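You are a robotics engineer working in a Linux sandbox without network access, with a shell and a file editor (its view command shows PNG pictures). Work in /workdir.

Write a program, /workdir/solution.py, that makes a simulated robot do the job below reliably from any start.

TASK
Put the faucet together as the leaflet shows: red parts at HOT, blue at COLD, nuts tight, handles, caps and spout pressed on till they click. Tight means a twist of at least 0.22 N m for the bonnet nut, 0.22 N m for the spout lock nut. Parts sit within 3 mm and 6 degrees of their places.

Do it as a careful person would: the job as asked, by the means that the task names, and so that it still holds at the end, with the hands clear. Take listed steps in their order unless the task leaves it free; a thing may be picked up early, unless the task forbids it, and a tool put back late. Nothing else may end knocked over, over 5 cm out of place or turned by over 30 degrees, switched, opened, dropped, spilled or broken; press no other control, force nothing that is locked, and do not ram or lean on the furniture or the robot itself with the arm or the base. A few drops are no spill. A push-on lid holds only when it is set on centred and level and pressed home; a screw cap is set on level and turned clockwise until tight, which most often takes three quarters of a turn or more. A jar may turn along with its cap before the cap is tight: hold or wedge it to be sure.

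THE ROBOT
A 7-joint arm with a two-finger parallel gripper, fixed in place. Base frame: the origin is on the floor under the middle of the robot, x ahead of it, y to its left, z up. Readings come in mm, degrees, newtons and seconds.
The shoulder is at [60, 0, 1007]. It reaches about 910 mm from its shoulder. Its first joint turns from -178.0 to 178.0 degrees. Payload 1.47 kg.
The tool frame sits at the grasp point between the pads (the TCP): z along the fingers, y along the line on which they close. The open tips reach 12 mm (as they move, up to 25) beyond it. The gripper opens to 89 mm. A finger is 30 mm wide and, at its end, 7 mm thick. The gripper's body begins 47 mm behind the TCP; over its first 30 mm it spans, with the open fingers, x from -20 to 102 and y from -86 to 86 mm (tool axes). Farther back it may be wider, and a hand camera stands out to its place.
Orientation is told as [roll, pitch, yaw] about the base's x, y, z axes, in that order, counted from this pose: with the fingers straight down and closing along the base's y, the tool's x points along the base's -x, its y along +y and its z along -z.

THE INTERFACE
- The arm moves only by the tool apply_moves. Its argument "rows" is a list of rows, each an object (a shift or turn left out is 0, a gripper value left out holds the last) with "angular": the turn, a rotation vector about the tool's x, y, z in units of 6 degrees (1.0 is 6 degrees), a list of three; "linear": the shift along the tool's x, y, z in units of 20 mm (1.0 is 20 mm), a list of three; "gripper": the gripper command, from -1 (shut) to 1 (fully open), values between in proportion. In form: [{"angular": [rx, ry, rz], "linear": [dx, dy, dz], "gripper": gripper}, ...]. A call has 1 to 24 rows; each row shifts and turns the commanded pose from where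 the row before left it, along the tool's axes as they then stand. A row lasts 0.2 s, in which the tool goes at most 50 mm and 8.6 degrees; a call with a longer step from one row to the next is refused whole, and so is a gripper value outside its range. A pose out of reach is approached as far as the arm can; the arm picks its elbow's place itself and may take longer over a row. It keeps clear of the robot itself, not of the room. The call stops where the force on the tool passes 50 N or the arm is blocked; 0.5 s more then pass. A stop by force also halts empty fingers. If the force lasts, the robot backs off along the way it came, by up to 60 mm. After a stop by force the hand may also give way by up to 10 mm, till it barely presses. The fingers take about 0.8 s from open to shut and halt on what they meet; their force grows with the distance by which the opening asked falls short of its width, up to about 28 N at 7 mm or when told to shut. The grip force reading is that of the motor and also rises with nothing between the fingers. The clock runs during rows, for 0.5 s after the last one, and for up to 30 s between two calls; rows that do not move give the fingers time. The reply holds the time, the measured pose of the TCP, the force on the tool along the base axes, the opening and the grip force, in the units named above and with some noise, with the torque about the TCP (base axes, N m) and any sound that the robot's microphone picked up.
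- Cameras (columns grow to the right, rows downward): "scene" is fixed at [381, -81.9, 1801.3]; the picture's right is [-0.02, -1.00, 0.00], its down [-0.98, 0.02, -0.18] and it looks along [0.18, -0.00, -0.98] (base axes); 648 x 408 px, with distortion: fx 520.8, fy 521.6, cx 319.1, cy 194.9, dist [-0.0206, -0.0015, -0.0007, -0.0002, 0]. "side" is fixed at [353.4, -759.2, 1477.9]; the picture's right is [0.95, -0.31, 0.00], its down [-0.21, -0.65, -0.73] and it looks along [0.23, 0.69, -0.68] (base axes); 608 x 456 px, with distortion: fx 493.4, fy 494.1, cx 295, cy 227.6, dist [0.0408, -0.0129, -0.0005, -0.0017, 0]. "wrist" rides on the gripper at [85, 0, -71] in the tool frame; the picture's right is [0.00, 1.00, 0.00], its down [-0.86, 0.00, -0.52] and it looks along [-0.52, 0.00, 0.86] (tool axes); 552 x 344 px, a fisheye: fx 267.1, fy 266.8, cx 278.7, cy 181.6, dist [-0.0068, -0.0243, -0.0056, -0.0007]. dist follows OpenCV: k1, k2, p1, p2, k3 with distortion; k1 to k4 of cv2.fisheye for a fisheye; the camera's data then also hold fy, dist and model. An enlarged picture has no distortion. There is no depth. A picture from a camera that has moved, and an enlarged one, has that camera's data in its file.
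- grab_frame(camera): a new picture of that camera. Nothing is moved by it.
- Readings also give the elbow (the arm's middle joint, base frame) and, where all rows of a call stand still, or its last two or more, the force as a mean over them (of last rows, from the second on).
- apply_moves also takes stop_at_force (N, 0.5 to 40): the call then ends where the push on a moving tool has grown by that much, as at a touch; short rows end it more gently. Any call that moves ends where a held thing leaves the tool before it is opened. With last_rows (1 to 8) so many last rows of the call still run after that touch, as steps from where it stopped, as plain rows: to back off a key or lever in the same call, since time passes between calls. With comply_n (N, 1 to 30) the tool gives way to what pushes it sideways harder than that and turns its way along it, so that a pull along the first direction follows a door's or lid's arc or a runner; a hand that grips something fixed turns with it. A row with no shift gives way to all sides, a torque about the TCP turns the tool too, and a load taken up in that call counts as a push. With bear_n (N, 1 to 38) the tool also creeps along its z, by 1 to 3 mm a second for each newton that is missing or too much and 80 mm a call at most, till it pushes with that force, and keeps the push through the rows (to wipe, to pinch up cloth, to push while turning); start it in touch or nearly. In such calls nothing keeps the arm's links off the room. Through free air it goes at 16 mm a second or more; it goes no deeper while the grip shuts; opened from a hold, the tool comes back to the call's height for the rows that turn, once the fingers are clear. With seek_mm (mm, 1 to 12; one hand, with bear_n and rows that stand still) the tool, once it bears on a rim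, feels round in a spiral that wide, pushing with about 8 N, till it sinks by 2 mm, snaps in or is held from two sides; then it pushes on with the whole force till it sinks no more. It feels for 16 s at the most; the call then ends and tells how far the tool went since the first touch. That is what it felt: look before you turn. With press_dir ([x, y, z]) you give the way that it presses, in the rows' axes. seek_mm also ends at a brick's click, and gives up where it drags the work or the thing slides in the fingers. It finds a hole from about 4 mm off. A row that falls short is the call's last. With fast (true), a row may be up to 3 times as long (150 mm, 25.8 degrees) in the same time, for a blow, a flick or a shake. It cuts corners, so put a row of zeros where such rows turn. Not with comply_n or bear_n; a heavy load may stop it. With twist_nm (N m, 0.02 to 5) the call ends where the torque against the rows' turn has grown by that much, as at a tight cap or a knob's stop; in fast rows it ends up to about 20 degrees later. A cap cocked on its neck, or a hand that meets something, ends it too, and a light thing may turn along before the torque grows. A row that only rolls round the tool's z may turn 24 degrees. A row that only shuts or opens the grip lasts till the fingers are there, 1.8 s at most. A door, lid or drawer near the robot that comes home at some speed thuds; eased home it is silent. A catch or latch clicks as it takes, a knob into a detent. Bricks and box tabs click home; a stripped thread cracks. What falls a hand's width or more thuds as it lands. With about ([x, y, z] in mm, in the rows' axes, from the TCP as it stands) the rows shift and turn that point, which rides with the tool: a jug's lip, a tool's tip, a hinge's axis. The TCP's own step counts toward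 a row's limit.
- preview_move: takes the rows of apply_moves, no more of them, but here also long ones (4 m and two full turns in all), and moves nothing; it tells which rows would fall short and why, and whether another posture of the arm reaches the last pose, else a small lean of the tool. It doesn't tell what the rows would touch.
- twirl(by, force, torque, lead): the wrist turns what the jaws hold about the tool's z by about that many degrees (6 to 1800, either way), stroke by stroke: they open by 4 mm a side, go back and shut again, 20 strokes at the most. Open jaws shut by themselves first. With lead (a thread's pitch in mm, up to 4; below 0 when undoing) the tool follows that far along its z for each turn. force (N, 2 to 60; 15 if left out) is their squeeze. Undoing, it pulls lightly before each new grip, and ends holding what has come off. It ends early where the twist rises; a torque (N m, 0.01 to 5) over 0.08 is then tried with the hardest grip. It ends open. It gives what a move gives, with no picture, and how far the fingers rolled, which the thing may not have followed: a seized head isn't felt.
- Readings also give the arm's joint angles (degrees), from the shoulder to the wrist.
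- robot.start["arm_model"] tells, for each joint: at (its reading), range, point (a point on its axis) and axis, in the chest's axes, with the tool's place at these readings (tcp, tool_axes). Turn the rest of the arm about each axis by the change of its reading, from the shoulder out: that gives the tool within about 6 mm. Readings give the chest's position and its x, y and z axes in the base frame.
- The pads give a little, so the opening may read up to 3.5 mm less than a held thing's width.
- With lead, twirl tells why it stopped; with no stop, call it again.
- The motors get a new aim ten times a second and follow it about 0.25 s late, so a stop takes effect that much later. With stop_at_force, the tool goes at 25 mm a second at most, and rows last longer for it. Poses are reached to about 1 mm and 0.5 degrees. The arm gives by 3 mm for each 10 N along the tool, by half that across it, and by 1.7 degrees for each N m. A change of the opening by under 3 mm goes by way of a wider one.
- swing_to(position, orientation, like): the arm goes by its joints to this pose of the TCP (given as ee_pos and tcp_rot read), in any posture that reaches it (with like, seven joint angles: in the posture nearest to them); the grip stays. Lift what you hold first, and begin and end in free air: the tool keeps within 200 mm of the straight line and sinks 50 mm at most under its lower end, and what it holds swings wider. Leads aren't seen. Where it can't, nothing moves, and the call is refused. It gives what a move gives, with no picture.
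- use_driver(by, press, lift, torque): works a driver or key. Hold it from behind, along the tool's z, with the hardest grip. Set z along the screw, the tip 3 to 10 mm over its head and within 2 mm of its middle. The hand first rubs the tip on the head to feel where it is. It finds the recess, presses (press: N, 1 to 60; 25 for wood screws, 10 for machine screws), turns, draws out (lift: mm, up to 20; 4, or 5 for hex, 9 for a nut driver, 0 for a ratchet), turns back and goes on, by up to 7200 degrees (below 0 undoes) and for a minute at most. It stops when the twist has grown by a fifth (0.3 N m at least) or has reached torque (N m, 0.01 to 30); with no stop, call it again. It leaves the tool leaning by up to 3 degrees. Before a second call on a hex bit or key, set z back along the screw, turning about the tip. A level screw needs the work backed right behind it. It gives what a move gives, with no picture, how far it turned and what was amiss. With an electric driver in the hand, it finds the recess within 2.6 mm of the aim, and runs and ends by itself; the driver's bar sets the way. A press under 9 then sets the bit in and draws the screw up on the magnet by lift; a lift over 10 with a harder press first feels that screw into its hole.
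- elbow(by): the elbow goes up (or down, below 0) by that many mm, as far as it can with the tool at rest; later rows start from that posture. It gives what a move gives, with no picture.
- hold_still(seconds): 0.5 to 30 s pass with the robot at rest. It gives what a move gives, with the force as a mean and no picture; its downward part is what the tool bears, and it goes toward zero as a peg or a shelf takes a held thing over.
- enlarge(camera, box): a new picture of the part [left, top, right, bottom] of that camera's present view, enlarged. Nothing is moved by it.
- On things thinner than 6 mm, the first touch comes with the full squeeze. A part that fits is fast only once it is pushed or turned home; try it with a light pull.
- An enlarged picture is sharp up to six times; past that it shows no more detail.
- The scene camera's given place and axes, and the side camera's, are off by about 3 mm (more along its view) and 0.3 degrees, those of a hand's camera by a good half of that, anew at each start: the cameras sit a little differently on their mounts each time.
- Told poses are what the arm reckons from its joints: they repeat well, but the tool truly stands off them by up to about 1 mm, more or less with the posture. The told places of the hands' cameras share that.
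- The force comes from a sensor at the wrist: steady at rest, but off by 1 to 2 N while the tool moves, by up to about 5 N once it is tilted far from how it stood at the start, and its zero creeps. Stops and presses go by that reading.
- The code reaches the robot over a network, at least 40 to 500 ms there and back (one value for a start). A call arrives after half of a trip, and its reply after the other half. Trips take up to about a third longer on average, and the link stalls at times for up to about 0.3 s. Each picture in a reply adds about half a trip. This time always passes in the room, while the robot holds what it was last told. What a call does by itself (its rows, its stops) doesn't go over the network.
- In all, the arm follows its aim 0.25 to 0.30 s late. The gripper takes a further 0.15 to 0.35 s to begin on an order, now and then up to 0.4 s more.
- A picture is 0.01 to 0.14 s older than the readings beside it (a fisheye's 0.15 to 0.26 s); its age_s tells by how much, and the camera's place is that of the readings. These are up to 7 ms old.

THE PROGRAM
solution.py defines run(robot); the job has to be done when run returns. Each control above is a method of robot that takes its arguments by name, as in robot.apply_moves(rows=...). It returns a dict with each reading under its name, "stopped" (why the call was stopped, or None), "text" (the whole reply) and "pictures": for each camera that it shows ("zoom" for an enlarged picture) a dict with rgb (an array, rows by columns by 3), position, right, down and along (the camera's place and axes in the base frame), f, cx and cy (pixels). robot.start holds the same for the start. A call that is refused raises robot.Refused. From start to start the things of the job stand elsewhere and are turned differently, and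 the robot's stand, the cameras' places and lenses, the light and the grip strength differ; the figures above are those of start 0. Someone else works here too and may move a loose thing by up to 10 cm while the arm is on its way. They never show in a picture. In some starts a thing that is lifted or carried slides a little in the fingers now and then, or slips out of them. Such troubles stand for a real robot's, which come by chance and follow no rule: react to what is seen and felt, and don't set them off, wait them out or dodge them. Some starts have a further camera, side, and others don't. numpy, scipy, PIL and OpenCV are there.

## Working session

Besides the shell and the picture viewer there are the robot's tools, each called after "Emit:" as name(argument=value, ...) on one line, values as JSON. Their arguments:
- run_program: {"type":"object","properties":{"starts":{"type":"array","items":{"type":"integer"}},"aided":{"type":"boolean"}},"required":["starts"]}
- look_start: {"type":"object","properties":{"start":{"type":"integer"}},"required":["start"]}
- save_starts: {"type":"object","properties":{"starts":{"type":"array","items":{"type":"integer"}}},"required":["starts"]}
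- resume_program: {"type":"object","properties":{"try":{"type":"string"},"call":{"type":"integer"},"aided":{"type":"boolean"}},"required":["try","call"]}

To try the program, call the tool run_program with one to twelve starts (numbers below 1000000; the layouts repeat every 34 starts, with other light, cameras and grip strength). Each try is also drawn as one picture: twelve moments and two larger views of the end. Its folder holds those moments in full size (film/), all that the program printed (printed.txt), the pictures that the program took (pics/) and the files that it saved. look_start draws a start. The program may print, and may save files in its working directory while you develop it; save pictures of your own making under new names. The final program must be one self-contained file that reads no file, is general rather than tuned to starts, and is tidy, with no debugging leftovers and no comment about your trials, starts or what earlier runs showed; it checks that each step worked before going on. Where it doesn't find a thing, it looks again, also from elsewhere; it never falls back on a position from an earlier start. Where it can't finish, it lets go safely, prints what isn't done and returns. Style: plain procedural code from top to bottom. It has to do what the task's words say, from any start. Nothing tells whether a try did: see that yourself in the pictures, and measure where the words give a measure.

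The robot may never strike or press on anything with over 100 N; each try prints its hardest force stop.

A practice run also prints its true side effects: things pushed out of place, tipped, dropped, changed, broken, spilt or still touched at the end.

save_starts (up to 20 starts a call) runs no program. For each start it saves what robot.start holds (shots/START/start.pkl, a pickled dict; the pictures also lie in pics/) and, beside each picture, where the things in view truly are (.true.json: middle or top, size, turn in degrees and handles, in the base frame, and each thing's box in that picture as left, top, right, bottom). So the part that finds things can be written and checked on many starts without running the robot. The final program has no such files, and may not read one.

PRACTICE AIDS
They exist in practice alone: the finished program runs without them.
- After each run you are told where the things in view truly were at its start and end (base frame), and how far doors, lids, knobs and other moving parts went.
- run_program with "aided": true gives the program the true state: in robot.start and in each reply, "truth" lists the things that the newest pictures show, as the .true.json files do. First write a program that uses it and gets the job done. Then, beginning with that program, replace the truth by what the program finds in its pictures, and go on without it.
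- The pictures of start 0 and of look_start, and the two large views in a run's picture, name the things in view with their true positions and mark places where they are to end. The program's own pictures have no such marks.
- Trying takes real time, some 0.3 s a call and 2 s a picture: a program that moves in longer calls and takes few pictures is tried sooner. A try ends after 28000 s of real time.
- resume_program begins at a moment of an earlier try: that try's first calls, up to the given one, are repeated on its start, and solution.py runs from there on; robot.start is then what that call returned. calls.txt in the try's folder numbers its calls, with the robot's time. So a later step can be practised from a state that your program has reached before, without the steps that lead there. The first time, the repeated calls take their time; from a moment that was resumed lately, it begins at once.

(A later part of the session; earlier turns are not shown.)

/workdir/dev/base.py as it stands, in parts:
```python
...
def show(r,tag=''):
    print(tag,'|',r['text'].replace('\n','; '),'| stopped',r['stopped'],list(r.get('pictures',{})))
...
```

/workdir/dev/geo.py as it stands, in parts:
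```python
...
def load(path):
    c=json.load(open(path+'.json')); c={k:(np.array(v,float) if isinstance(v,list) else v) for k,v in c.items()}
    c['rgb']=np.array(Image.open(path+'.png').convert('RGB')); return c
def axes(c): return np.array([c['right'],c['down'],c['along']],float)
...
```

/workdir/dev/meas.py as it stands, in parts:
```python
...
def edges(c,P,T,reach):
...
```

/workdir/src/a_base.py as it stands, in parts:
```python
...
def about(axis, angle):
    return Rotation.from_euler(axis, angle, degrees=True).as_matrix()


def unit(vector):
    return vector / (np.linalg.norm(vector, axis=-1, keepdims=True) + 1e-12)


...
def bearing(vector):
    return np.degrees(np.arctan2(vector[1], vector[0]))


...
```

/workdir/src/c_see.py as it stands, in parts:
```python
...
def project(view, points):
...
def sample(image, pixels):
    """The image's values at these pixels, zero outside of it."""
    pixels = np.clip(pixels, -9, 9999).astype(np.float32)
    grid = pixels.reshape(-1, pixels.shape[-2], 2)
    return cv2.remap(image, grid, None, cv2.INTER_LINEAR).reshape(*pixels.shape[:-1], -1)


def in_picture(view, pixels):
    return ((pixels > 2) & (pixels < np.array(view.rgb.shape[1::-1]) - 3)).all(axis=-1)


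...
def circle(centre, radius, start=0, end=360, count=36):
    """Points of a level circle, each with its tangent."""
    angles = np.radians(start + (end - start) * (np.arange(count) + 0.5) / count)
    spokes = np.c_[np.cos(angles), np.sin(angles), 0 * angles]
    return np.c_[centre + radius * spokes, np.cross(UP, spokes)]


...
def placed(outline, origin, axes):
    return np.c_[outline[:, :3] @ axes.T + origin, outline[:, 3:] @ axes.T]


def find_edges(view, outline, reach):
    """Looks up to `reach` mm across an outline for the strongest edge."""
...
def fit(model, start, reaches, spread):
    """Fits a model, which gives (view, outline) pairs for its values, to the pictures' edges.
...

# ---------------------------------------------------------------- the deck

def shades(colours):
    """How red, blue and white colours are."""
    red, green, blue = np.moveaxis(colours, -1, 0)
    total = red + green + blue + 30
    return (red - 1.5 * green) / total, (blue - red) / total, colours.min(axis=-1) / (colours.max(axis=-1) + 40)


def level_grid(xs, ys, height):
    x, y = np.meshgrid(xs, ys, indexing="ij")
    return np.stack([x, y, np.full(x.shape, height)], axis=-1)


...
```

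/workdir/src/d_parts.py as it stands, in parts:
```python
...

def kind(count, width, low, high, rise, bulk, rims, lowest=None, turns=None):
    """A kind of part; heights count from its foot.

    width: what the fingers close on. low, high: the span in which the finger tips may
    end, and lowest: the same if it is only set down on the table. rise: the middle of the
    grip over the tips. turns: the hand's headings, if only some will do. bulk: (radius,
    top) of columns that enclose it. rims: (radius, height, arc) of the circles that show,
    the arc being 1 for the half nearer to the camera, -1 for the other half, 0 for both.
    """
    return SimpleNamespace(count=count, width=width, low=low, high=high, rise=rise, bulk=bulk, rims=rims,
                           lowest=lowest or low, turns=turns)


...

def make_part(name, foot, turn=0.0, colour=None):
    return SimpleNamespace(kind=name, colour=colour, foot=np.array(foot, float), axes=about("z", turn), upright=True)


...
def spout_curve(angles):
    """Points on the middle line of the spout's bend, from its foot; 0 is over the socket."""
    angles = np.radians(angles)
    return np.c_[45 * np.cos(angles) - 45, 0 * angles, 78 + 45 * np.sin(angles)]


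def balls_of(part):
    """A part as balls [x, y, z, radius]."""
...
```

Emit:
run_program(starts=[0,3,5,6,7,13,14,18])

```text
start 0: the program ran to its end; ended at 58 s after 38 calls; force stops 0; side effects: none; picture: runs/018_start0/film.png
truly, at the start (base frame, mm): base ring middle [546.0, 157.0, 744.0], turned 176.0 degrees; base ring middle [531.0, -110.0, 744.0], turned 157.0 degrees; base ring middle [511.0, -378.0, 744.0], turned -83.0 degrees; red cartridge middle [775.0, 166.0, 771.0], turned -51.0 degrees; tall trim bell middle [711.0, 184.0, 757.0], turned 176.0 degrees; blue cartridge middle [597.0, 3.0, 771.0], turned -56.0 degrees; tall trim bell middle [596.0, -370.0, 757.0], turned -165.0 degrees; low spout collar middle [539.0, 75.0, 751.0], turned 132.0 degrees; lift rod middle [775.0, 130.0, 805.0], turned -90.0 degrees; bonnet nut middle [534.0, -4.0, 751.0], turned 22.0 degrees; cross handle middle [644.0, 62.0, 753.0], turned -177.0 degrees; red index cap middle [624.0, -45.0, 747.0], turned -93.0 degrees; bonnet nut middle [515.0, -250.0, 751.0], turned 155.0 degrees; cross handle middle [600.0, -223.0, 753.0], turned -1.0 degrees; blue index cap middle [599.0, -150.0, 747.0], turned -21.0 degrees; spout lock nut middle [615.0, -94.0, 746.0], turned 163.0 degrees
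truly, at the end (base frame, mm): base ring middle [546.0, 157.0, 744.0], turned 176.0 degrees; base ring middle [531.0, -110.0, 744.0], turned 157.0 degrees; base ring middle [511.0, -378.0, 744.0], turned -83.0 degrees; red cartridge middle [775.0, 166.0, 771.0], turned -51.0 degrees; tall trim bell middle [711.0, 184.0, 757.0], turned 176.0 degrees; blue cartridge middle [597.0, 3.0, 771.0], turned -56.0 degrees; tall trim bell middle [596.0, -370.0, 757.0], turned -165.0 degrees; low spout collar middle [539.0, 75.0, 751.0], turned 132.0 degrees; lift rod middle [775.0, 130.0, 805.0], turned -90.0 degrees; bonnet nut middle [534.0, -4.0, 751.0], turned 22.0 degrees; cross handle middle [644.0, 62.0, 753.0], turned -177.0 degrees; red index cap middle [624.0, -45.0, 747.0], turned -93.0 degrees; bonnet nut middle [515.0, -250.0, 751.0], turned 155.0 degrees; cross handle middle [600.0, -223.0, 753.0], turned -1.0 degrees; blue index cap middle [599.0, -150.0, 747.0], turned -21.0 degrees; spout lock nut middle [615.0, -94.0, 746.0], turned 163.0 degrees
start 0 deck [-0.3  1.9] -0.25 mount [-0.33 -0.3   1.67 -0.05 -0.07  0.15] t 16
time 40

start 3: the program ran to its end; ended at 66 s after 38 calls; force stops 0; side effects: none; picture: runs/018_start3/film.png
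truly, at the start (base frame, mm): base ring middle [253.0, 283.0, 744.0], turned -88.0 degrees; base ring middle [461.0, 116.0, 744.0], turned -45.0 degrees; base ring middle [741.0, -34.0, 744.0], turned -113.0 degrees; red cartridge middle [384.0, 160.0, 771.0], turned 119.0 degrees; tall trim bell middle [376.0, 276.0, 757.0], turned 140.0 degrees; blue cartridge middle [534.0, 572.0, 771.0], turned -165.0 degrees; tall trim bell middle [568.0, -2.0, 757.0], turned 32.0 degrees; low spout collar middle [532.0, 167.0, 751.0], turned -21.0 degrees; lift rod middle [456.0, 499.0, 805.0], turned -45.0 degrees; bonnet nut middle [420.0, 215.0, 751.0], turned 76.0 degrees; cross handle middle [301.0, 379.0, 753.0], turned 15.0 degrees; red index cap middle [396.0, 344.0, 747.0], turned -177.0 degrees; bonnet nut middle [514.0, 71.0, 751.0], turned -59.0 degrees; cross handle middle [661.0, 70.0, 753.0], turned -44.0 degrees; blue index cap middle [586.0, 97.0, 747.0], turned 48.0 degrees; spout lock nut middle [463.0, 267.0, 746.0], turned -32.0 degrees
truly, at the end (base frame, mm): base ring middle [253.0, 283.0, 744.0], turned -88.0 degrees; base ring middle [461.0, 116.0, 744.0], turned -45.0 degrees; base ring middle [741.0, -34.0, 744.0], turned -113.0 degrees; red cartridge middle [384.0, 160.0, 771.0], turned 119.0 degrees; tall trim bell middle [376.0, 276.0, 757.0], turned 140.0 degrees; blue cartridge middle [534.0, 572.0, 771.0], turned -165.0 degrees; tall trim bell middle [568.0, -2.0, 757.0], turned 32.0 degrees; low spout collar middle [532.0, 167.0, 751.0], turned -21.0 degrees; lift rod middle [456.0, 499.0, 805.0], turned -45.0 degrees; bonnet nut middle [420.0, 215.0, 751.0], turned 76.0 degrees; cross handle middle [301.0, 379.0, 753.0], turned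 15.0 degrees; red index cap middle [396.0, 344.0, 747.0], turned -177.0 degrees; bonnet nut middle [514.0, 71.0, 751.0], turned -59.0 degrees; cross handle middle [661.0, 70.0, 753.0], turned -44.0 degrees; blue index cap middle [586.0, 97.0, 747.0], turned 48.0 degrees; spout lock nut middle [463.0, 267.0, 746.0], turned -32.0 degrees
start 3 deck [0.8 0.2] 0.04 mount [-1.42 -0.25 -2.69 -0.31 -0.24 -0.13] t 20
time 71

start 5: the program ran to its end; ended at 58 s after 38 calls; force stops 0; side effects: none; picture: runs/018_start5/film.png
truly, at the start (base frame, mm): base ring middle [342.0, 509.0, 744.0], turned -179.0 degrees; base ring middle [442.0, 315.0, 744.0], turned 32.0 degrees; base ring middle [677.0, 80.0, 744.0], turned -40.0 degrees; red cartridge middle [521.0, 557.0, 771.0], turned -154.0 degrees; tall trim bell middle [300.0, 422.0, 757.0], turned -48.0 degrees; blue cartridge middle [339.0, 375.0, 771.0], turned 42.0 degrees; tall trim bell middle [709.0, 169.0, 757.0], turned 149.0 degrees; low spout collar middle [603.0, 263.0, 751.0], turned -9.0 degrees; lift rod middle [491.0, 605.0, 805.0], turned -45.0 degrees; bonnet nut middle [346.0, 317.0, 751.0], turned 143.0 degrees; cross handle middle [456.0, 461.0, 753.0], turned 161.0 degrees; red index cap middle [527.0, 394.0, 747.0], turned -30.0 degrees; bonnet nut middle [534.0, 162.0, 751.0], turned 133.0 degrees; cross handle middle [605.0, 126.0, 753.0], turned 18.0 degrees; blue index cap middle [480.0, 267.0, 747.0], turned 142.0 degrees; spout lock nut middle [544.0, 318.0, 746.0], turned 80.0 degrees
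truly, at the end (base frame, mm): base ring middle [342.0, 509.0, 744.0], turned -179.0 degrees; base ring middle [442.0, 315.0, 744.0], turned 32.0 degrees; base ring middle [677.0, 80.0, 744.0], turned -40.0 degrees; red cartridge middle [521.0, 557.0, 771.0], turned -154.0 degrees; tall trim bell middle [300.0, 422.0, 757.0], turned -48.0 degrees; blue cartridge middle [339.0, 375.0, 771.0], turned 42.0 degrees; tall trim bell middle [709.0, 169.0, 757.0], turned 149.0 degrees; low spout collar middle [603.0, 263.0, 751.0], turned -9.0 degrees; lift rod middle [491.0, 605.0, 805.0], turned -45.0 degrees; bonnet nut middle [346.0, 317.0, 751.0], turned 143.0 degrees; cross handle middle [456.0, 461.0, 753.0], turned 161.0 degrees; red index cap middle [527.0, 394.0, 747.0], turned -30.0 degrees; bonnet nut middle [534.0, 162.0, 751.0], turned 133.0 degrees; cross handle middle [605.0, 126.0, 753.0], turned 18.0 degrees; blue index cap middle [480.0, 267.0, 747.0], turned 142.0 degrees; spout lock nut middle [544.0, 318.0, 746.0], turned 80.0 degrees
start 5 deck [0.9 0.4] 0.22 mount [-0.82 -1.93  1.55 -0.07  0.05 -0.2 ] t 19
time 65

start 6: the program ran to its end; ended at 53 s after 38 calls; force stops 0; side effects: none; picture: runs/018_start6/film.png
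truly, at the start (base frame, mm): base ring middle [363.0, 199.0, 744.0], turned -41.0 degrees; base ring middle [489.0, 95.0, 744.0], turned -54.0 degrees; base ring middle [655.0, -122.0, 744.0], turned 45.0 degrees; red cartridge middle [377.0, 282.0, 771.0], turned 131.0 degrees; tall trim bell middle [311.0, 313.0, 757.0], turned 160.0 degrees; blue cartridge middle [487.0, 148.0, 771.0], turned -155.0 degrees; tall trim bell middle [529.0, 202.0, 757.0], turned -116.0 degrees; low spout collar middle [631.0, 67.0, 751.0], turned -37.0 degrees; lift rod middle [491.0, 463.0, 805.0], turned -45.0 degrees; bonnet nut middle [437.0, 169.0, 751.0], turned 112.0 degrees; cross handle middle [444.0, 338.0, 753.0], turned 42.0 degrees; red index cap middle [461.0, 249.0, 747.0], turned -57.0 degrees; bonnet nut middle [527.0, 25.0, 751.0], turned -157.0 degrees; cross handle middle [685.0, -10.0, 753.0], turned -49.0 degrees; blue index cap middle [661.0, 123.0, 747.0], turned -52.0 degrees; spout lock nut middle [586.0, 147.0, 746.0], turned 155.0 degrees
truly, at the end (base frame, mm): base ring middle [363.0, 199.0, 744.0], turned -41.0 degrees; base ring middle [489.0, 95.0, 744.0], turned -54.0 degrees; base ring middle [655.0, -122.0, 744.0], turned 45.0 degrees; red cartridge middle [377.0, 282.0, 771.0], turned 131.0 degrees; tall trim bell middle [311.0, 313.0, 757.0], turned 160.0 degrees; blue cartridge middle [487.0, 148.0, 771.0], turned -155.0 degrees; tall trim bell middle [529.0, 202.0, 757.0], turned -116.0 degrees; low spout collar middle [631.0, 67.0, 751.0], turned -37.0 degrees; lift rod middle [491.0, 463.0, 805.0], turned -45.0 degrees; bonnet nut middle [437.0, 169.0, 751.0], turned 112.0 degrees; cross handle middle [444.0, 338.0, 753.0], turned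 42.0 degrees; red index cap middle [461.0, 249.0, 747.0], turned -57.0 degrees; bonnet nut middle [527.0, 25.0, 751.0], turned -157.0 degrees; cross handle middle [685.0, -10.0, 753.0], turned -49.0 degrees; blue index cap middle [661.0, 123.0, 747.0], turned -52.0 degrees; spout lock nut middle [586.0, 147.0, 746.0], turned 155.0 degrees
start 6 deck [ 0.7 -1.6] -0.24 mount [-1.86 -0.95 -1.07 -0.02  0.11  0.  ] t 19
time 61

start 7: the program ran to its end; ended at 59 s after 39 calls; force stops 0; side effects: none; picture: runs/018_start7/film.png
truly, at the start (base frame, mm): base ring middle [354.0, 514.0, 744.0], turned -126.0 degrees; base ring middle [460.0, 127.0, 744.0], turned 133.0 degrees; base ring middle [650.0, -76.0, 744.0], turned -158.0 degrees; red cartridge middle [406.0, 208.0, 771.0], turned 53.0 degrees; tall trim bell middle [254.0, 354.0, 757.0], turned -127.0 degrees; blue cartridge middle [296.0, 294.0, 771.0], turned -65.0 degrees; tall trim bell middle [710.0, 134.0, 757.0], turned -36.0 degrees; low spout collar middle [529.0, 186.0, 751.0], turned -46.0 degrees; lift rod middle [456.0, 499.0, 805.0], turned -45.0 degrees; bonnet nut middle [360.0, 244.0, 751.0], turned 130.0 degrees; cross handle middle [437.0, 377.0, 753.0], turned 141.0 degrees; red index cap middle [368.0, 326.0, 747.0], turned -15.0 degrees; bonnet nut middle [513.0, 83.0, 751.0], turned 44.0 degrees; cross handle middle [615.0, 23.0, 753.0], turned 99.0 degrees; blue index cap middle [573.0, 77.0, 747.0], turned -150.0 degrees; spout lock nut middle [468.0, 220.0, 746.0], turned -48.0 degrees
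truly, at the end (base frame, mm): base ring middle [354.0, 514.0, 744.0], turned -126.0 degrees; base ring middle [460.0, 127.0, 744.0], turned 133.0 degrees; base ring middle [650.0, -76.0, 744.0], turned -158.0 degrees; red cartridge middle [406.0, 208.0, 771.0], turned 53.0 degrees; tall trim bell middle [254.0, 354.0, 757.0], turned -127.0 degrees; blue cartridge middle [296.0, 294.0, 771.0], turned -65.0 degrees; tall trim bell middle [710.0, 134.0, 757.0], turned -36.0 degrees; low spout collar middle [529.0, 186.0, 751.0], turned -46.0 degrees; lift rod middle [456.0, 499.0, 805.0], turned -45.0 degrees; bonnet nut middle [360.0, 244.0, 751.0], turned 130.0 degrees; cross handle middle [437.0, 377.0, 753.0], turned 141.0 degrees; red index cap middle [368.0, 326.0, 747.0], turned -15.0 degrees; bonnet nut middle [513.0, 83.0, 751.0], turned 44.0 degrees; cross handle middle [615.0, 23.0, 753.0], turned 99.0 degrees; blue index cap middle [573.0, 77.0, 747.0], turned -150.0 degrees; spout lock nut middle [468.0, 220.0, 746.0], turned -48.0 degrees
start 7 deck [ 1.  -0.9] -0.01 mount [-2.55  0.79  0.06  0.03  0.06 -0.1 ] t 17
time 42

start 13: the program ran to its end; ended at 53 s after 38 calls; force stops 0; side effects: none; picture: runs/018_start13/film.png
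truly, at the start (base frame, mm): base ring middle [294.0, 242.0, 744.0], turned -59.0 degrees; base ring middle [441.0, 181.0, 744.0], turned 21.0 degrees; base ring middle [576.0, -16.0, 744.0], turned 178.0 degrees; red cartridge middle [396.0, 280.0, 771.0], turned 57.0 degrees; tall trim bell middle [405.0, 433.0, 757.0], turned -54.0 degrees; blue cartridge middle [326.0, 372.0, 771.0], turned 111.0 degrees; tall trim bell middle [517.0, 46.0, 757.0], turned 54.0 degrees; low spout collar middle [509.0, 227.0, 751.0], turned -42.0 degrees; lift rod middle [421.0, 534.0, 805.0], turned -45.0 degrees; bonnet nut middle [372.0, 217.0, 751.0], turned 30.0 degrees; cross handle middle [264.0, 410.0, 753.0], turned -58.0 degrees; red index cap middle [426.0, 338.0, 747.0], turned -148.0 degrees; bonnet nut middle [475.0, 110.0, 751.0], turned -44.0 degrees; cross handle middle [573.0, 107.0, 753.0], turned -53.0 degrees; blue index cap middle [523.0, 141.0, 747.0], turned -111.0 degrees; spout lock nut middle [454.0, 267.0, 746.0], turned -45.0 degrees
truly, at the end (base frame, mm): base ring middle [294.0, 242.0, 744.0], turned -59.0 degrees; base ring middle [441.0, 181.0, 744.0], turned 21.0 degrees; base ring middle [576.0, -16.0, 744.0], turned 178.0 degrees; red cartridge middle [396.0, 280.0, 771.0], turned 57.0 degrees; tall trim bell middle [405.0, 433.0, 757.0], turned -54.0 degrees; blue cartridge middle [326.0, 372.0, 771.0], turned 111.0 degrees; tall trim bell middle [517.0, 46.0, 757.0], turned 54.0 degrees; low spout collar middle [509.0, 227.0, 751.0], turned -42.0 degrees; lift rod middle [421.0, 534.0, 805.0], turned -45.0 degrees; bonnet nut middle [372.0, 217.0, 751.0], turned 30.0 degrees; cross handle middle [264.0, 410.0, 753.0], turned -58.0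 degrees; red index cap middle [426.0, 338.0, 747.0], turned -148.0 degrees; bonnet nut middle [475.0, 110.0, 751.0], turned -44.0 degrees; cross handle middle [573.0, 107.0, 753.0], turned -53.0 degrees; blue index cap middle [523.0, 141.0, 747.0], turned -111.0 degrees; spout lock nut middle [454.0, 267.0, 746.0], turned -45.0 degrees
start 13 deck [-1.9  0.2] -0.19 mount [-1.75  0.2  -0.63 -0.08  0.03  0.21] t 14
time 37

start 14: the program ran to its end; ended at 66 s after 38 calls; force stops 0; side effects: none; picture: runs/018_start14/film.png
truly, at the start (base frame, mm): base ring middle [288.0, 369.0, 744.0], turned -114.0 degrees; base ring middle [433.0, 135.0, 744.0], turned 86.0 degrees; base ring middle [680.0, 174.0, 744.0], turned -55.0 degrees; red cartridge middle [382.0, 324.0, 771.0], turned -151.0 degrees; tall trim bell middle [466.0, 600.0, 757.0], turned 35.0 degrees; blue cartridge middle [247.0, 426.0, 771.0], turned 17.0 degrees; tall trim bell middle [619.0, 15.0, 757.0], turned 80.0 degrees; low spout collar middle [513.0, 206.0, 751.0], turned -36.0 degrees; lift rod middle [421.0, 534.0, 805.0], turned -45.0 degrees; bonnet nut middle [366.0, 241.0, 751.0], turned 104.0 degrees; cross handle middle [390.0, 416.0, 753.0], turned 132.0 degrees; red index cap middle [470.0, 312.0, 747.0], turned -132.0 degrees; bonnet nut middle [511.0, 46.0, 751.0], turned -111.0 degrees; cross handle middle [600.0, 123.0, 753.0], turned -62.0 degrees; blue index cap middle [576.0, 186.0, 747.0], turned 120.0 degrees; spout lock nut middle [439.0, 269.0, 746.0], turned -50.0 degrees
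truly, at the end (base frame, mm): base ring middle [288.0, 369.0, 744.0], turned -114.0 degrees; base ring middle [433.0, 135.0, 744.0], turned 86.0 degrees; base ring middle [680.0, 174.0, 744.0], turned -55.0 degrees; red cartridge middle [382.0, 324.0, 771.0], turned -151.0 degrees; tall trim bell middle [466.0, 600.0, 757.0], turned 35.0 degrees; blue cartridge middle [247.0, 426.0, 771.0], turned 17.0 degrees; tall trim bell middle [619.0, 15.0, 757.0], turned 80.0 degrees; low spout collar middle [513.0, 206.0, 751.0], turned -36.0 degrees; lift rod middle [421.0, 534.0, 805.0], turned -45.0 degrees; bonnet nut middle [366.0, 241.0, 751.0], turned 104.0 degrees; cross handle middle [390.0, 416.0, 753.0], turned 132.0 degrees; red index cap middle [470.0, 312.0, 747.0], turned -132.0 degrees; bonnet nut middle [511.0, 46.0, 751.0], turned -111.0 degrees; cross handle middle [600.0, 123.0, 753.0], turned -62.0 degrees; blue index cap middle [576.0, 186.0, 747.0], turned 120.0 degrees; spout lock nut middle [439.0, 269.0, 746.0], turned -50.0 degrees
start 14 deck [-1.5 -1.2] 0.13 mount [-0.24 -1.7   0.61  0.09 -0.18 -0.06] t 23
time 73

start 18: the program ran to its end; ended at 66 s after 36 calls; force stops 0; side effects: none; picture: runs/018_start18/film.png
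truly, at the start (base frame, mm): base ring middle [371.0, 295.0, 744.0], turned 180.0 degrees; base ring middle [512.0, 186.0, 744.0], turned -51.0 degrees; base ring middle [638.0, 28.0, 744.0], turned -180.0 degrees; red cartridge middle [412.0, 213.0, 771.0], turned 148.0 degrees; tall trim bell middle [386.0, 512.0, 757.0], turned -62.0 degrees; blue cartridge middle [492.0, 450.0, 771.0], turned -79.0 degrees; tall trim bell middle [616.0, 169.0, 757.0], turned 158.0 degrees; low spout collar middle [742.0, 67.0, 751.0], turned 32.0 degrees; lift rod middle [491.0, 534.0, 805.0], turned -45.0 degrees; bonnet nut middle [452.0, 264.0, 751.0], turned 131.0 degrees; cross handle middle [433.0, 374.0, 753.0], turned 150.0 degrees; red index cap middle [509.0, 288.0, 747.0], turned -45.0 degrees; bonnet nut middle [560.0, 74.0, 751.0], turned 175.0 degrees; cross handle middle [673.0, 119.0, 753.0], turned -45.0 degrees; blue index cap middle [682.0, 182.0, 747.0], turned -52.0 degrees; spout lock nut middle [550.0, 258.0, 746.0], turned -50.0 degrees
truly, at the end (base frame, mm): base ring middle [371.0, 295.0, 744.0], turned 180.0 degrees; base ring middle [512.0, 186.0, 744.0], turned -51.0 degrees; base ring middle [638.0, 28.0, 744.0], turned -180.0 degrees; red cartridge middle [412.0, 213.0, 771.0], turned 148.0 degrees; tall trim bell middle [386.0, 512.0, 757.0], turned -62.0 degrees; blue cartridge middle [492.0, 450.0, 771.0], turned -79.0 degrees; tall trim bell middle [616.0, 169.0, 757.0], turned 158.0 degrees; low spout collar middle [742.0, 67.0, 751.0], turned 32.0 degrees; lift rod middle [491.0, 534.0, 805.0], turned -45.0 degrees; bonnet nut middle [452.0, 264.0, 751.0], turned 131.0 degrees; cross handle middle [433.0, 374.0, 753.0], turned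 150.0 degrees; red index cap middle [509.0, 288.0, 747.0], turned -45.0 degrees; bonnet nut middle [560.0, 74.0, 751.0], turned 175.0 degrees; cross handle middle [673.0, 119.0, 753.0], turned -45.0 degrees; blue index cap middle [682.0, 182.0, 747.0], turned -52.0 degrees; spout lock nut middle [550.0, 258.0, 746.0], turned -50.0 degrees
start 18 deck [ 0.9 -1.4] -0.09 mount [-0.27  0.9   0.52  0.03  0.16  0.2 ] t 18
no grasp cap [ -53.27485114 -132.40768627  740.        ]
time 43
```

```bash
cd /workdir; python3 - <<'E'
s=open('src/d_parts.py').read()
a=s.index('def kind('); b=s.index('def make_part')
s=s[:a]+'''def kind(count, width, low, high, rise, bulk, rims, walls=(), lowest=None, turns=None):
    """A kind of part; heights count from its foot.

    width: what the fingers close on. low, high: the span in which the finger tips may
    end, and lowest: the same if it is only set down on the table. rise: the middle of the
    grip over the tips. turns: the hand's headings, if only some will do. bulk: (radius,
    top) of columns that enclose it. rims: (radius, height, arc) of the circles that show,
    the arc being 1 for the side near the camera, -1 for the far side and 0 for all round.
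    walls: (radius, bottom, top) of the cylinders whose sides show.
    """
    return SimpleNamespace(count=count, width=width, low=low, high=high, rise=rise, bulk=bulk, rims=rims,
                           walls=walls, lowest=lowest or low, turns=turns)


KINDS = {
    "ring": kind(3, 54, 1.0, 4.6, 3, [(27, 8)], [(14.8, 8, 0), (26.8, 7.8, -1), (26.9, 0.2, 1)]),
    "cartridge": kind(2, 8, 36, 48, 11, [(9, 32), (4, 62)],
                      [(8.7, 31.8, 0), (2.8, 62, 0), (8.75, 24, 1), (8.75, 6, 1)], [(4, 36, 60)]),
    "bonnet nut": kind(2, 35, 5, 13, 7, [(18, 22)], [(5, 21.8, 0), (17.6, 20.6, 0)]),
    "lock nut": kind(1, 35, 2, 7.5, 4, [(18, 12)], [(14.55, 12, 0), (17.6, 12, -1)]),
    "bell": kind(2, 44.5, 14, 24, 9, [(26, 7), (22.5, 35)], [(5.3, 35, 0), (22, 34.3, 0)]),
    "collar": kind(1, 44.5, 8, 14, 6, [(26, 7), (22.5, 22)], [(9.3, 22, 0), (22, 21.4, 0)]),
    "handle": kind(2, 43.2, 5, 8.5, 11, [(28.5, 23), (12, 26)], [(5.15, 26, 0), (10.5, 26, 0)],
                   lowest=1.5, turns=(45, 135, 225, 315)),
    "cap": kind(2, 17.6, 7, 10.5, 3, [(9, 14)], [(8.65, 12.85, -1), (8.75, 6, 1)], lowest=1.5),
    "rod": kind(1, 15, 103, 114, 8, [(7.5, 122)], [(7.3, 121, -1)], [(7.5, 108, 120), (3, 50, 90)]),
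    "spout": kind(1, 21, 0, 0, 0, [], [], [(14, 2, 58)], turns=(0,)),
}


'''+s[b:]
s+='''def tube(points, radius, eye):
    """The two sides of a tube along these points, as seen from `eye`."""
    along = unit(np.gradient(points, axis=0))
    across = unit(np.cross(along, points - eye)) * np.reshape(radius, (-1, 1))
    return np.vstack([np.c_[side, unit(np.gradient(side, axis=0))] for side in (points + across, points - across)])


def outline_of(part, eye=None):
    """The edges that a part shows to a camera at `eye`; without one, the rims that show from any side."""
    spec = KINDS[part.kind]
    if eye is None:
        lines = [circle([0, 0, height], radius, count=24) for radius, height, arc in spec.rims if arc <= 0]
        return placed(np.vstack(lines), part.foot, part.axes)
    eye = (eye - part.foot) @ part.axes
    lines = []
    for radius, height, arc in spec.rims:
        middle, half = bearing(eye) + 180 * (arc < 0), 80 if arc else 180
        lines.append(circle([0, 0, height], radius, middle - half, middle + half, 20 if arc else 36))
    lines += [tube(np.linspace([0, 0, low], [0, 0, top], 8), radius, eye) for radius, low, top in spec.walls]
    if part.kind == "handle":
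        arm = np.array([[14, 0, 17.5], [16.5, 0, 17.5], [19, 0, 17.5], [21.5, 0, 17.5], [24, 0, 17.5]])
        lines += [tube(arm @ about("z", turn).T, [3.3, 3.5, 4.0, 4.9, 5.4], eye) for turn in (0, 90, 180, 270)]
    if part.kind == "spout":
        lines.append(tube(spout_curve(np.linspace(0, 170, 24)), 10.5, eye))
    return placed(np.vstack(lines), part.foot, part.axes)


'''
open('src/d_parts.py','w').write(s)
s=open('src/c_see.py').read()
s=s.replace('''# ---------------------------------------------------------------- the deck
''','''def edge_field(view, place, blur):
    """The way the edges run at each pixel, as a doubled angle that weighs 1 on clear edges."""
    scale = view.focus[0] / ((place - view.eye) @ view.axes[2])
    colours = cv2.GaussianBlur(np.sqrt(view.rgb * 255 + 200), (0, 0), max(0.5 * blur * scale, 0.3))
    dy, dx = (slope * scale * blur for slope in np.gradient(colours, axis=(0, 1)))
    strength = (dx * dx + dy * dy).sum(axis=2) + 30
    field = np.dstack([(dy * dy - dx * dx).sum(axis=2), -2 * (dx * dy).sum(axis=2)]) / strength[..., None]
    return cv2.GaussianBlur(field.astype(np.float32), (0, 0), max(0.5 * blur * scale, 0.3))


def match(view, field, outline, shifts):
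    """How well an outline lies on the edges for each of these shifts of it."""
    pixels = project(view, outline[:, :3])
    x, y = unit(project(view, outline[:, :3] + 0.1 * outline[:, 3:]) - pixels).T
    found = sample(field, project(view, shifts.reshape(-1, 1, 3) + outline[:, :3]))
    return (found * np.c_[x * x - y * y, 2 * x * y]).sum(axis=2).mean(axis=1).reshape(shifts.shape[:-1])


# ---------------------------------------------------------------- the deck
''')
open('src/c_see.py','w').write(s)
E
cat > dev/data.py <<'E'
import sys,pickle,time,glob; sys.path.insert(0,'/workdir/dev')
import geo
from PIL import Image
for f in sorted(glob.glob('/workdir/src/*.py')): exec(open(f).read())
def datasets():
    for f in sorted(glob.glob('/workdir/runs/01[78]_*/data.pkl')):
        d=pickle.load(open(f,'rb'))
        for s in d['shots']: s[1].rgb=s[1].rgb.astype(np.float32)
        yield f.split('/')[-2],d
def drawn(view,outlines,col=(0,255,0)):
    im=np.clip(view.rgb,0,255).astype(np.uint8).copy()
    for o in outlines:
        for u in project(view,o[:,:3]):
            if np.abs(u).max()<4000: cv2.circle(im,(int(round(u[0]*8)),int(round(u[1]*8))),10,col,-1,cv2.LINE_AA,3)
    return im
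def sheet(ims,cols,scale=1,out='/workdir/pics/m.png'):
    h=max(i.shape[0] for i in ims); w=max(i.shape[1] for i in ims); W=np.zeros((h*((len(ims)+cols-1)//cols),w*cols,3),np.uint8)
    for j,i in enumerate(ims): W[j//cols*h:j//cols*h+i.shape[0],j%cols*w:j%cols*w+i.shape[1]]=i
    Image.fromarray(cv2.resize(W,None,fx=scale,fy=scale,interpolation=cv2.INTER_AREA)).save(out)
np.set_printoptions(suppress=True,linewidth=200,precision=2)
E
cat > dev/t_dims.py <<'E'
exec(open('/workdir/dev/data.py').read())
from collections import defaultdict
res=defaultdict(list); ims=defaultdict(list)
for name,d in datasets():
    for tag,v,pose,tcp,o in d['shots']:
        if tag[0]!='hover': continue
        p=d['loose'][tag[1]]; spec=KINDS[p.kind]; y0=bearing(p.axes[:,0])
        def part(x): return make_part(p.kind,p.foot+[x[0],x[1],0],y0+x[2])
        x,share=fit(lambda x:[(v,outline_of(part(x),v.eye))],np.zeros(3),(4,2,1),np.array([5,5,10 if spec.turns else .01]))
        o=outline_of(part(x),v.eye); px,n,good=find_edges(v,o,1.0); miss=((px-project(v,o[:,:3]))*n).sum(1)
        k=0; per=[]
        for r,h,arc in spec.rims:
            c=20 if arc else 36; m=miss[k:k+c][good[k:k+c]]; per.append(np.median(m) if len(m) else np.nan); k+=c
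        res[p.kind].append(np.r_[x,share,per]); ims[p.kind].append(drawn(v,[o]))
for k,r in res.items():
    r=np.array(r); print(k,len(r),'mean',np.nanmean(r,0),'sd',np.nanstd(r,0),'minshare',r[:,3].min().round(2))
sheet([i for k in ims for i in ims[k][2:4]],5,.6)
E
python3 dev/t_dims.py
```

```text
spout 10 mean [-0.83  0.39 -0.13  0.71] sd [0.95 0.49 0.13 0.05] minshare 0.64
handle 5 mean [ 0.97 -0.84 -0.05  0.81  0.04  0.01] sd [1.34 1.22 0.54 0.05 0.03 0.02] minshare 0.74
collar 6 mean [ 0.46 -0.47 -0.    0.99  0.06  0.04] sd [1.53 0.98 0.   0.01 0.03 0.03] minshare 0.99
ring 13 mean [ 0.56 -0.04 -0.    0.81 -0.05  0.12  0.25] sd [1.29 1.2  0.   0.09 0.13 0.15 0.13] minshare 0.61
lock nut 4 mean [ 1.14 -0.39 -0.    0.93  0.14 -0.02] sd [1.47 0.98 0.   0.02 0.04 0.01] minshare 0.91
cap 7 mean [ 1.36 -0.41  0.    0.88 -0.04 -0.01] sd [1.37 1.29 0.   0.3  0.08 0.02] minshare 0.15
rod 10 mean [-0.01 -0.44  0.    0.88  0.03] sd [1.45 1.14 0.   0.13 0.05] minshare 0.52
bell 6 mean [ 0.13 -0.65 -0.    0.98  0.07 -0.  ] sd [1.5  1.35 0.   0.03 0.03 0.02] minshare 0.93
bonnet nut 11 mean [-0.02 -0.19  0.    0.98  0.11  0.04] sd [1.6  1.03 0.   0.02 0.03 0.05] minshare 0.96
cartridge 7 mean [ 0.14 -0.43 -0.    0.84  0.05 -0.04 -0.03 -0.15] sd [1.42 0.77 0.   0.14 0.02 0.02 0.02 0.16] minshare 0.49
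```

View /workdir/pics/m.png

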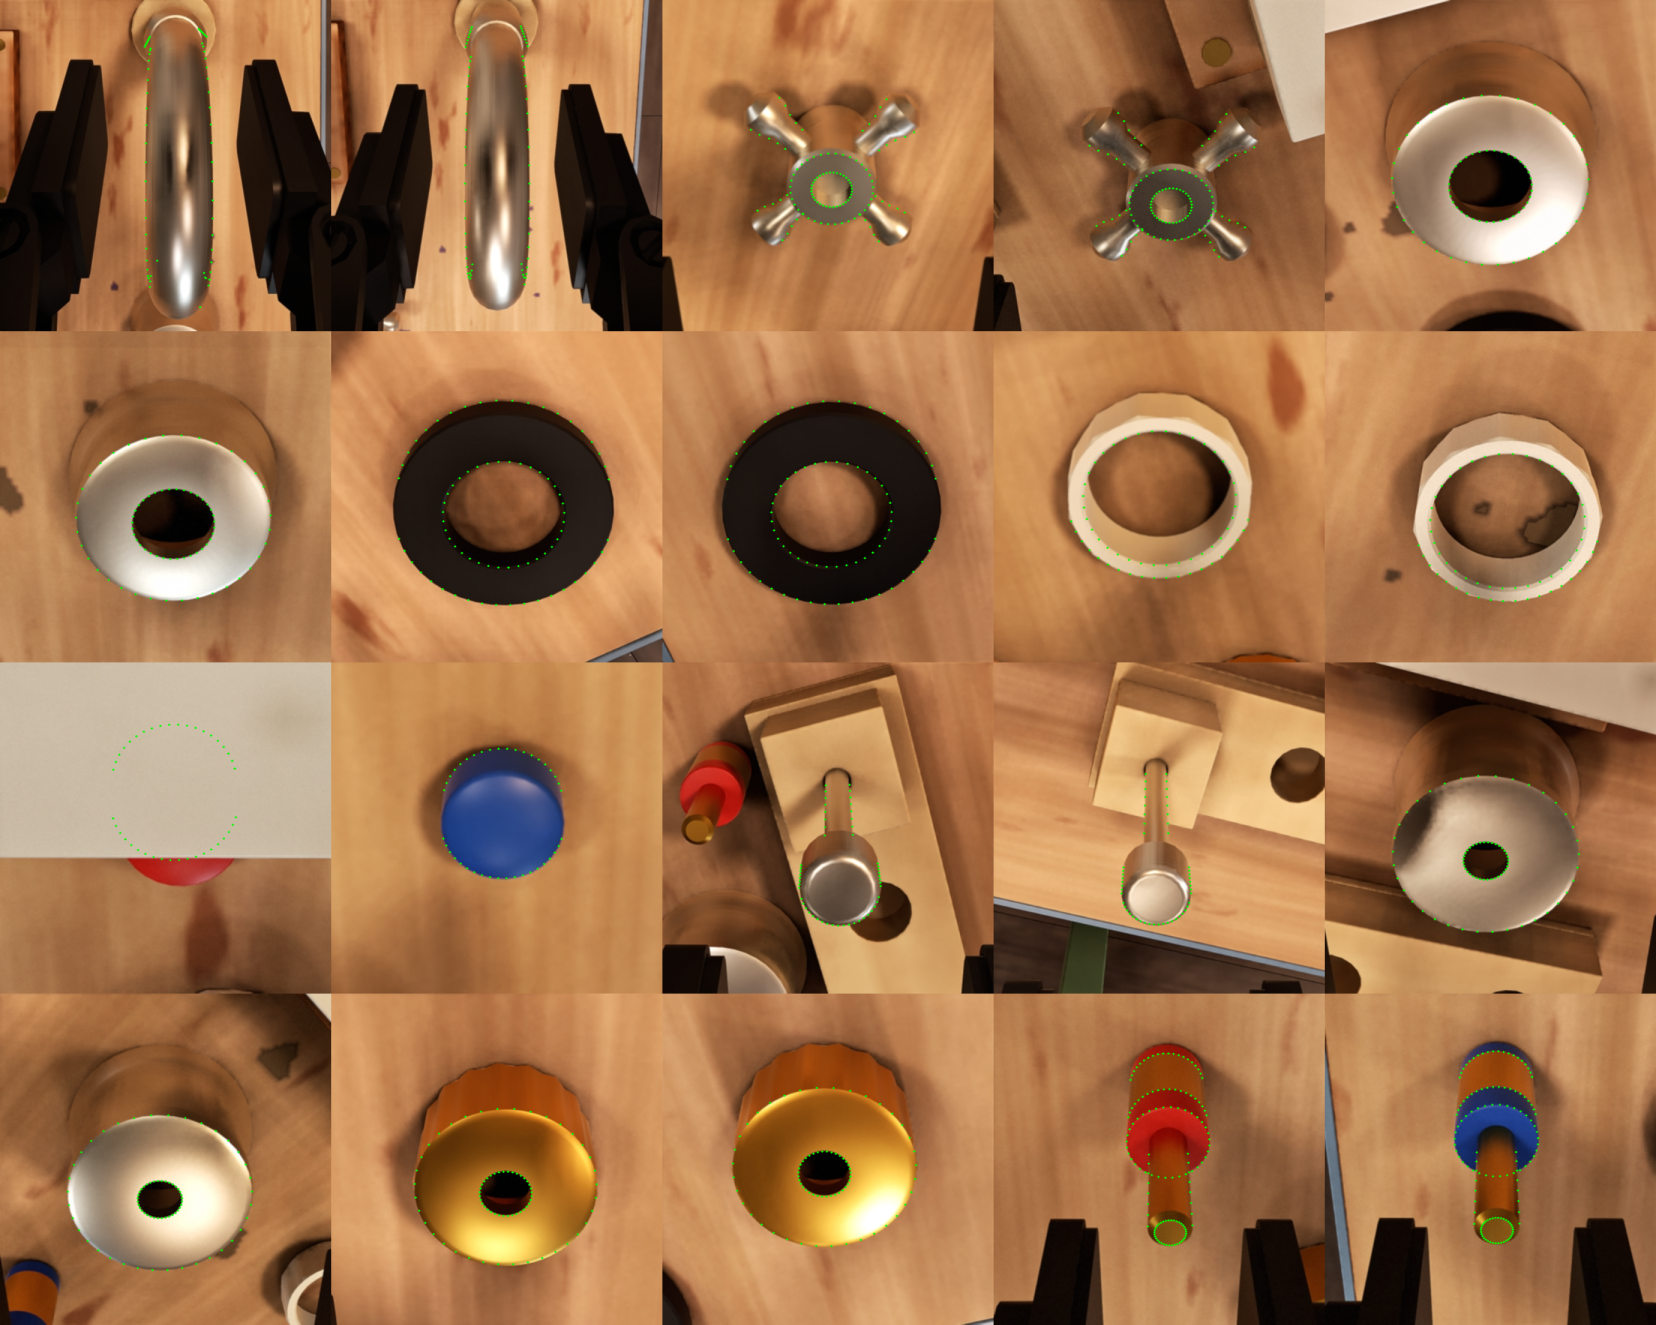

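```bash
cd /workdir; cat > dev/t_det0.py <<'E'
exec(open('/workdir/dev/data.py').read())
from collections import defaultdict
C=[(60,250),(-150,215),(-150,0),(-150,-215),(50,-250)]
FACE={'ring':(21,8),'cartridge':(6.5,32),'bonnet nut':(11,22),'lock nut':(16.2,12),'bell':(13,35),'collar':(15,22),'handle':(8,26),'cap':(4,14),'rod':(3,122)}
rows=defaultdict(list)
for name,d in datasets():
    t=time.time()
    for c,(tag,v,*_) in zip(C,[s for s in d['shots'] if s[0]=='survey']):
        c=np.r_[c,760.]; f=edge_field(v,c,1.2)
        g=level_grid(c[0]+np.arange(-170,170,1.5),c[1]+np.arange(-170,170,1.5),0)
        for k in FACE:
            z=744 if k=='rod' else 740
            o=outline_of(make_part(k,[c[0],c[1],z]))
            sh=g-[c[0],c[1],0]
            m=np.vstack([match(v,f,o,sh[i:i+100]) for i in range(0,len(sh),100)]).astype(np.float32)
            pk=np.argwhere((m==cv2.dilate(m,np.ones((9,9))))&(m>0.3)); pk=sorted(pk,key=lambda q:-m[tuple(q)])[:6]
            for q in pk:
                p0=g[tuple(q)]+[0,0,z]
                near=[p for p in d['loose'] if p.kind==k and np.hypot(*(p.foot-p0)[:2])<5]
                r,h=FACE[k]; col=np.median(sample(v.rgb,project(v,circle(p0+[0,0,h],r,count=16)[:,:3])),0)
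                hole=np.median(sample(v.rgb,project(v,circle(p0+[0,0,h],2.5,count=8)[:,:3])),0)
                rows[k].append((bool(near),m[tuple(q)],col,hole,name,p0,near[0].colour if near else None))
pickle.dump(rows,open('/tmp/rows.pkl','wb'))
for k,r in rows.items():
    T=[x for x in r if x[0]]; F=[x for x in r if not x[0]]
    print(k,'true',len(T),np.percentile([x[1] for x in T],[0,10,50,100]),'false',len(F),np.sort([x[1] for x in F])[::-1][:8])
    for col in set(x[6] for x in T):
        a=np.array([np.r_[shades(x[2]),(x[2][1]-x[2][2])/(x[2].sum()+30),x[2].mean(),x[3].mean()] for x in T if x[6]==col]); print('     ',col,'min',a.min(0),'max',a.max(0))
E
time python3 dev/t_det0.py
```

```text
ring true 40 [0.56 0.85 0.91 0.93] false 210 [0.7  0.67 0.66 0.65 0.64 0.62 0.61 0.61]
      None min [-0.1  -0.21  0.24  0.03 20.38 87.76] max [ -0.02  -0.06   0.37   0.1   53.82 178.3 ]
cartridge true 27 [0.46 0.51 0.61 0.77] false 271 [0.79 0.67 0.67 0.67 0.64 0.63 0.63 0.63]
      red min [ 0.29 -0.62  0.08  0.04 50.75 29.1 ] max [ 0.48 -0.45  0.18  0.09 91.93 84.36]
      blue min [-0.21  0.    0.19 -0.24 47.87 28.97] max [-0.09  0.34  0.54 -0.04 91.37 97.79]
bonnet nut true 40 [0.57 0.83 0.85 0.89] false 243 [0.76 0.74 0.73 0.69 0.68 0.68 0.68 0.68]
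      None min [-0.08 -0.48  0.06  0.24 59.22  1.2 ] max [  0.09  -0.37   0.19   0.26 168.26  12.89]
lock nut true 17 [0.36 0.74 0.94 0.97] false 280 [0.88 0.79 0.69 0.68 0.67 0.66 0.64 0.64]
      None min [-0.16 -0.22  0.36  0.03 94.75 82.87] max [ -0.02  -0.04   0.77   0.1  244.18 143.98]
bell true 29 [0.41 0.85 0.9  0.94] false 254 [0.78 0.75 0.74 0.74 0.74 0.73 0.72 0.71]
      None min [-0.17 -0.14  0.    0.    0.    0.02] max [  0.     0.     0.81   0.07 249.86   5.14]
collar true 15 [0.87 0.9  0.94 0.96] false 261 [0.74 0.72 0.72 0.71 0.71 0.71 0.71 0.7 ]
      None min [ -0.17  -0.13   0.54   0.02 164.79   1.4 ] max [ -0.09  -0.02   0.8    0.07 246.47  47.3 ]
handle true 37 [0.54 0.59 0.72 0.79] false 262 [0.73 0.72 0.7  0.7  0.69 0.69 0.69 0.69]
      None min [ -0.17  -0.15   0.48   0.02 103.    48.82] max [ -0.07  -0.03   0.78   0.08 244.46 185.33]
cap true 40 [0.6  0.8  0.87 0.94] false 260 [0.98 0.98 0.97 0.96 0.96 0.95 0.95 0.94]
      red min [ 0.38 -0.63  0.08  0.04 67.73 65.83] max [  0.52  -0.52   0.15   0.06 113.36 114.96]
      blue min [-0.22  0.23  0.18 -0.29 62.71 62.68] max [ -0.18   0.39   0.38  -0.18 113.96 126.35]
rod true 10 [0.65 0.66 0.72 0.78] false 290 [0.93 0.92 0.92 0.92 0.92 0.92 0.92 0.92]
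      None min [ -0.16  -0.1    0.61   0.04 162.04 162.84] max [ -0.11  -0.05   0.72   0.06 235.35 236.19]
real	3m16.820s
user	1m56.606s
sys	0m14.439s
```

```bash
cd /workdir; cat > dev/t_col.py <<'E'
exec(open('/workdir/dev/data.py').read())
from collections import defaultdict
FACE={'ring':[(21,8)],'cartridge':[(6.5,32),(1.5,62)],'bonnet nut':[(11,22),(2.5,22)],'lock nut':[(16.2,12),(6,0)],'bell':[(13,35),(2.5,35)],'collar':[(15,22),(5,22)],'handle':[(8,26)],'cap':[(4,14)],'rod':[(3,122)]}
R=defaultdict(list)
for name,d in datasets():
    top = level_grid(np.linspace(-22, 46, 5), [-134, -60, -45, 45, 60, 134], DECK).reshape(-1, 3)
    v=d['shots'][1][1]; v=d['shots'][0][1]
    sv=[s for s in d['shots'] if s[0]=='survey']
    w=np.median(sample(v.rgb,project(v,top)),0); print(name,w); gain=w.mean()/w
    for tag,v,*_ in d['shots'][3:]:
        v.rgb=v.rgb*gain; ref=np.percentile(v.rgb.mean(2),75)
        def feat(c):
            r,g,b=c.T; t=r+g+b+30; return np.c_[(r-1.5*g)/t,(b-r)/t,(g-b)/t,(c.max(1)-c.min(1))/t,c.mean(1)/ref]
        if tag=='survey':
            g=level_grid(np.arange(-240,-70,17),np.arange(-320,320,17),740).reshape(-1,3); g=g[[min(np.hypot(*(p.foot-q)[:2]) for p in d['loose'])>45 for q in g]]
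            px=project(v,g); px=px[in_picture(v,px)]
            if len(px): R['wood']+=list(feat(sample(v.rgb,px)))
        for i,p in enumerate(d['loose']):
            if p.kind=='spout' or (tag!='survey' and tag[1]!=i): continue
            if not in_picture(v,project(v,balls_of(p)[:,:3])).all(): continue
            x,share=fit(lambda x:[(v,outline_of(make_part(p.kind,p.foot+[x[0],x[1],0],bearing(p.axes[:,0])),v.eye))],np.zeros(2),(4,2,1),np.array([5,5]))
            R['share '+p.kind].append([share]*5)
            if share<.5: continue
            for r,h in FACE[p.kind]:
                R[f'{p.kind} {p.colour} {r}'].append(np.median(feat(sample(v.rgb,project(v,circle(p.foot+[x[0],x[1],h],r,count=8)[:,:3]))),0))
print('red blue yellow chroma bright')
for k in sorted(R):
    a=np.array(R[k]); q=(1,50,99) if k=='wood' else (0,50,100)
    if k.startswith('share'): print(k,np.percentile(a[:,0],[0,5,20,50]))
    else: print(f'{k:24}',len(a),*np.percentile(a,q,axis=0))
E
time python3 dev/t_col.py
```

```text
017_start1 [207.02 196.9  177.15]
017_start8 [240.53 211.5  183.66]
018_start0 [242.54 218.   194.28]
018_start13 [229.07 209.   187.5 ]
018_start14 [248.13 233.96 210.03]
018_start18 [254.05 234.22 201.13]
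018_start3 [254.65 231.5  198.32]
018_start5 [237.85 216.59 191.23]
018_start6 [250.15 229.94 197.62]
018_start7 [192.78 188.7  170.42]
red blue yellow chroma bright
bell None 13             26 [-0.18 -0.07 -0.03  0.03  0.78] [-0.14 -0.04  0.02  0.05  1.17] [-0.12  0.05  0.04  0.07  1.59]
bell None 2.5            26 [-0.03 -0.37 -0.01  0.    0.01] [ 0.01 -0.03  0.    0.03  0.01] [0.14 0.01 0.14 0.37 0.24]
bonnet nut None 11       29 [-0.08 -0.45  0.23  0.35  0.33] [ 0.01 -0.41  0.24  0.41  0.61] [ 0.06 -0.35  0.25  0.45  1.01]
bonnet nut None 2.5      29 [-0.   -0.37  0.    0.02  0.01] [ 0.09 -0.18  0.03  0.18  0.02] [ 0.19 -0.01  0.11  0.37  0.09]
cap blue 4               24 [-0.22 -0.1  -0.32  0.1   0.06] [-0.2   0.35 -0.28  0.35  0.61] [0.02 0.41 0.03 0.41 0.68]
cap red 4                23 [ 0.35 -0.61  0.03  0.47  0.44] [ 0.4  -0.51  0.03  0.51  0.6 ] [ 0.52 -0.47  0.04  0.61  0.66]
cartridge blue 1.5       11 [-0.21 -0.44  0.15  0.15  0.36] [-0.01 -0.38  0.23  0.38  0.61] [ 0.04 -0.13  0.25  0.44  1.35]
cartridge blue 6.5       11 [-0.22  0.2  -0.34  0.21  0.37] [-0.18  0.35 -0.27  0.35  0.5 ] [-0.16  0.45 -0.17  0.45  0.69]
cartridge red 1.5        16 [-0.18 -0.46  0.02  0.02  0.18] [-0.01 -0.38  0.23  0.38  0.76] [0.11 0.   0.25 0.46 1.58]
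cartridge red 6.5        16 [ 0.23 -0.66  0.03  0.42  0.44] [ 0.42 -0.54  0.04  0.54  0.48] [ 0.58 -0.42  0.05  0.66  1.1 ]
collar None 15           18 [-0.18 -0.05 -0.01  0.02  1.07] [-0.15 -0.03  0.01  0.04  1.25] [-0.13  0.03  0.03  0.06  1.57]
collar None 5            18 [ 0.01 -0.3   0.01  0.02  0.01] [ 0.05 -0.22  0.07  0.22  0.06] [ 0.11 -0.02  0.11  0.3   0.18]
handle None 8            31 [-0.2  -0.07 -0.01  0.01  0.48] [-0.15 -0.03  0.02  0.03  1.29] [-0.11  0.03  0.04  0.07  1.69]
lock nut None 16.2       19 [-0.19 -0.02 -0.01  0.    1.29] [-0.16  0.   -0.    0.    1.48] [-0.15  0.04  0.01  0.04  1.65]
lock nut None 6          19 [-0.05 -0.24  0.08  0.18  0.61] [-0.03 -0.2   0.09  0.2   0.7 ] [-0.01 -0.18  0.1   0.24  0.82]
ring None 21             52 [-0.1  -0.14  0.01  0.04  0.14] [-0.07 -0.07  0.03  0.07  0.21] [-0.04 -0.04  0.07  0.14  0.32]
rod None 3               14 [-0.16 -0.1   0.01  0.02  0.35] [-0.13 -0.05  0.02  0.05  0.98] [-0.09 -0.01  0.05  0.1   1.61]
share bell [0.33 0.36 0.47 0.6 ]
share bonnet nut [0.31 0.38 0.44 0.52]
share cap [0.15 0.38 0.57 0.8 ]
share cartridge [0.33 0.39 0.49 0.6 ]
share collar [0.36 0.41 0.49 0.62]
share handle [0.4  0.46 0.52 0.59]
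share lock nut [0.36 0.56 0.7  0.79]
share ring [0.43 0.48 0.61 0.71]
share rod [0.37 0.4  0.45 0.66]
wood                     2694 [-0.11 -0.23  0.05  0.11  0.06] [-0.08 -0.17  0.09  0.17  0.98] [ 0.02 -0.11  0.1   0.23  1.16]
real	0m12.234s
user	0m11.665s
sys	0m0.181s
```

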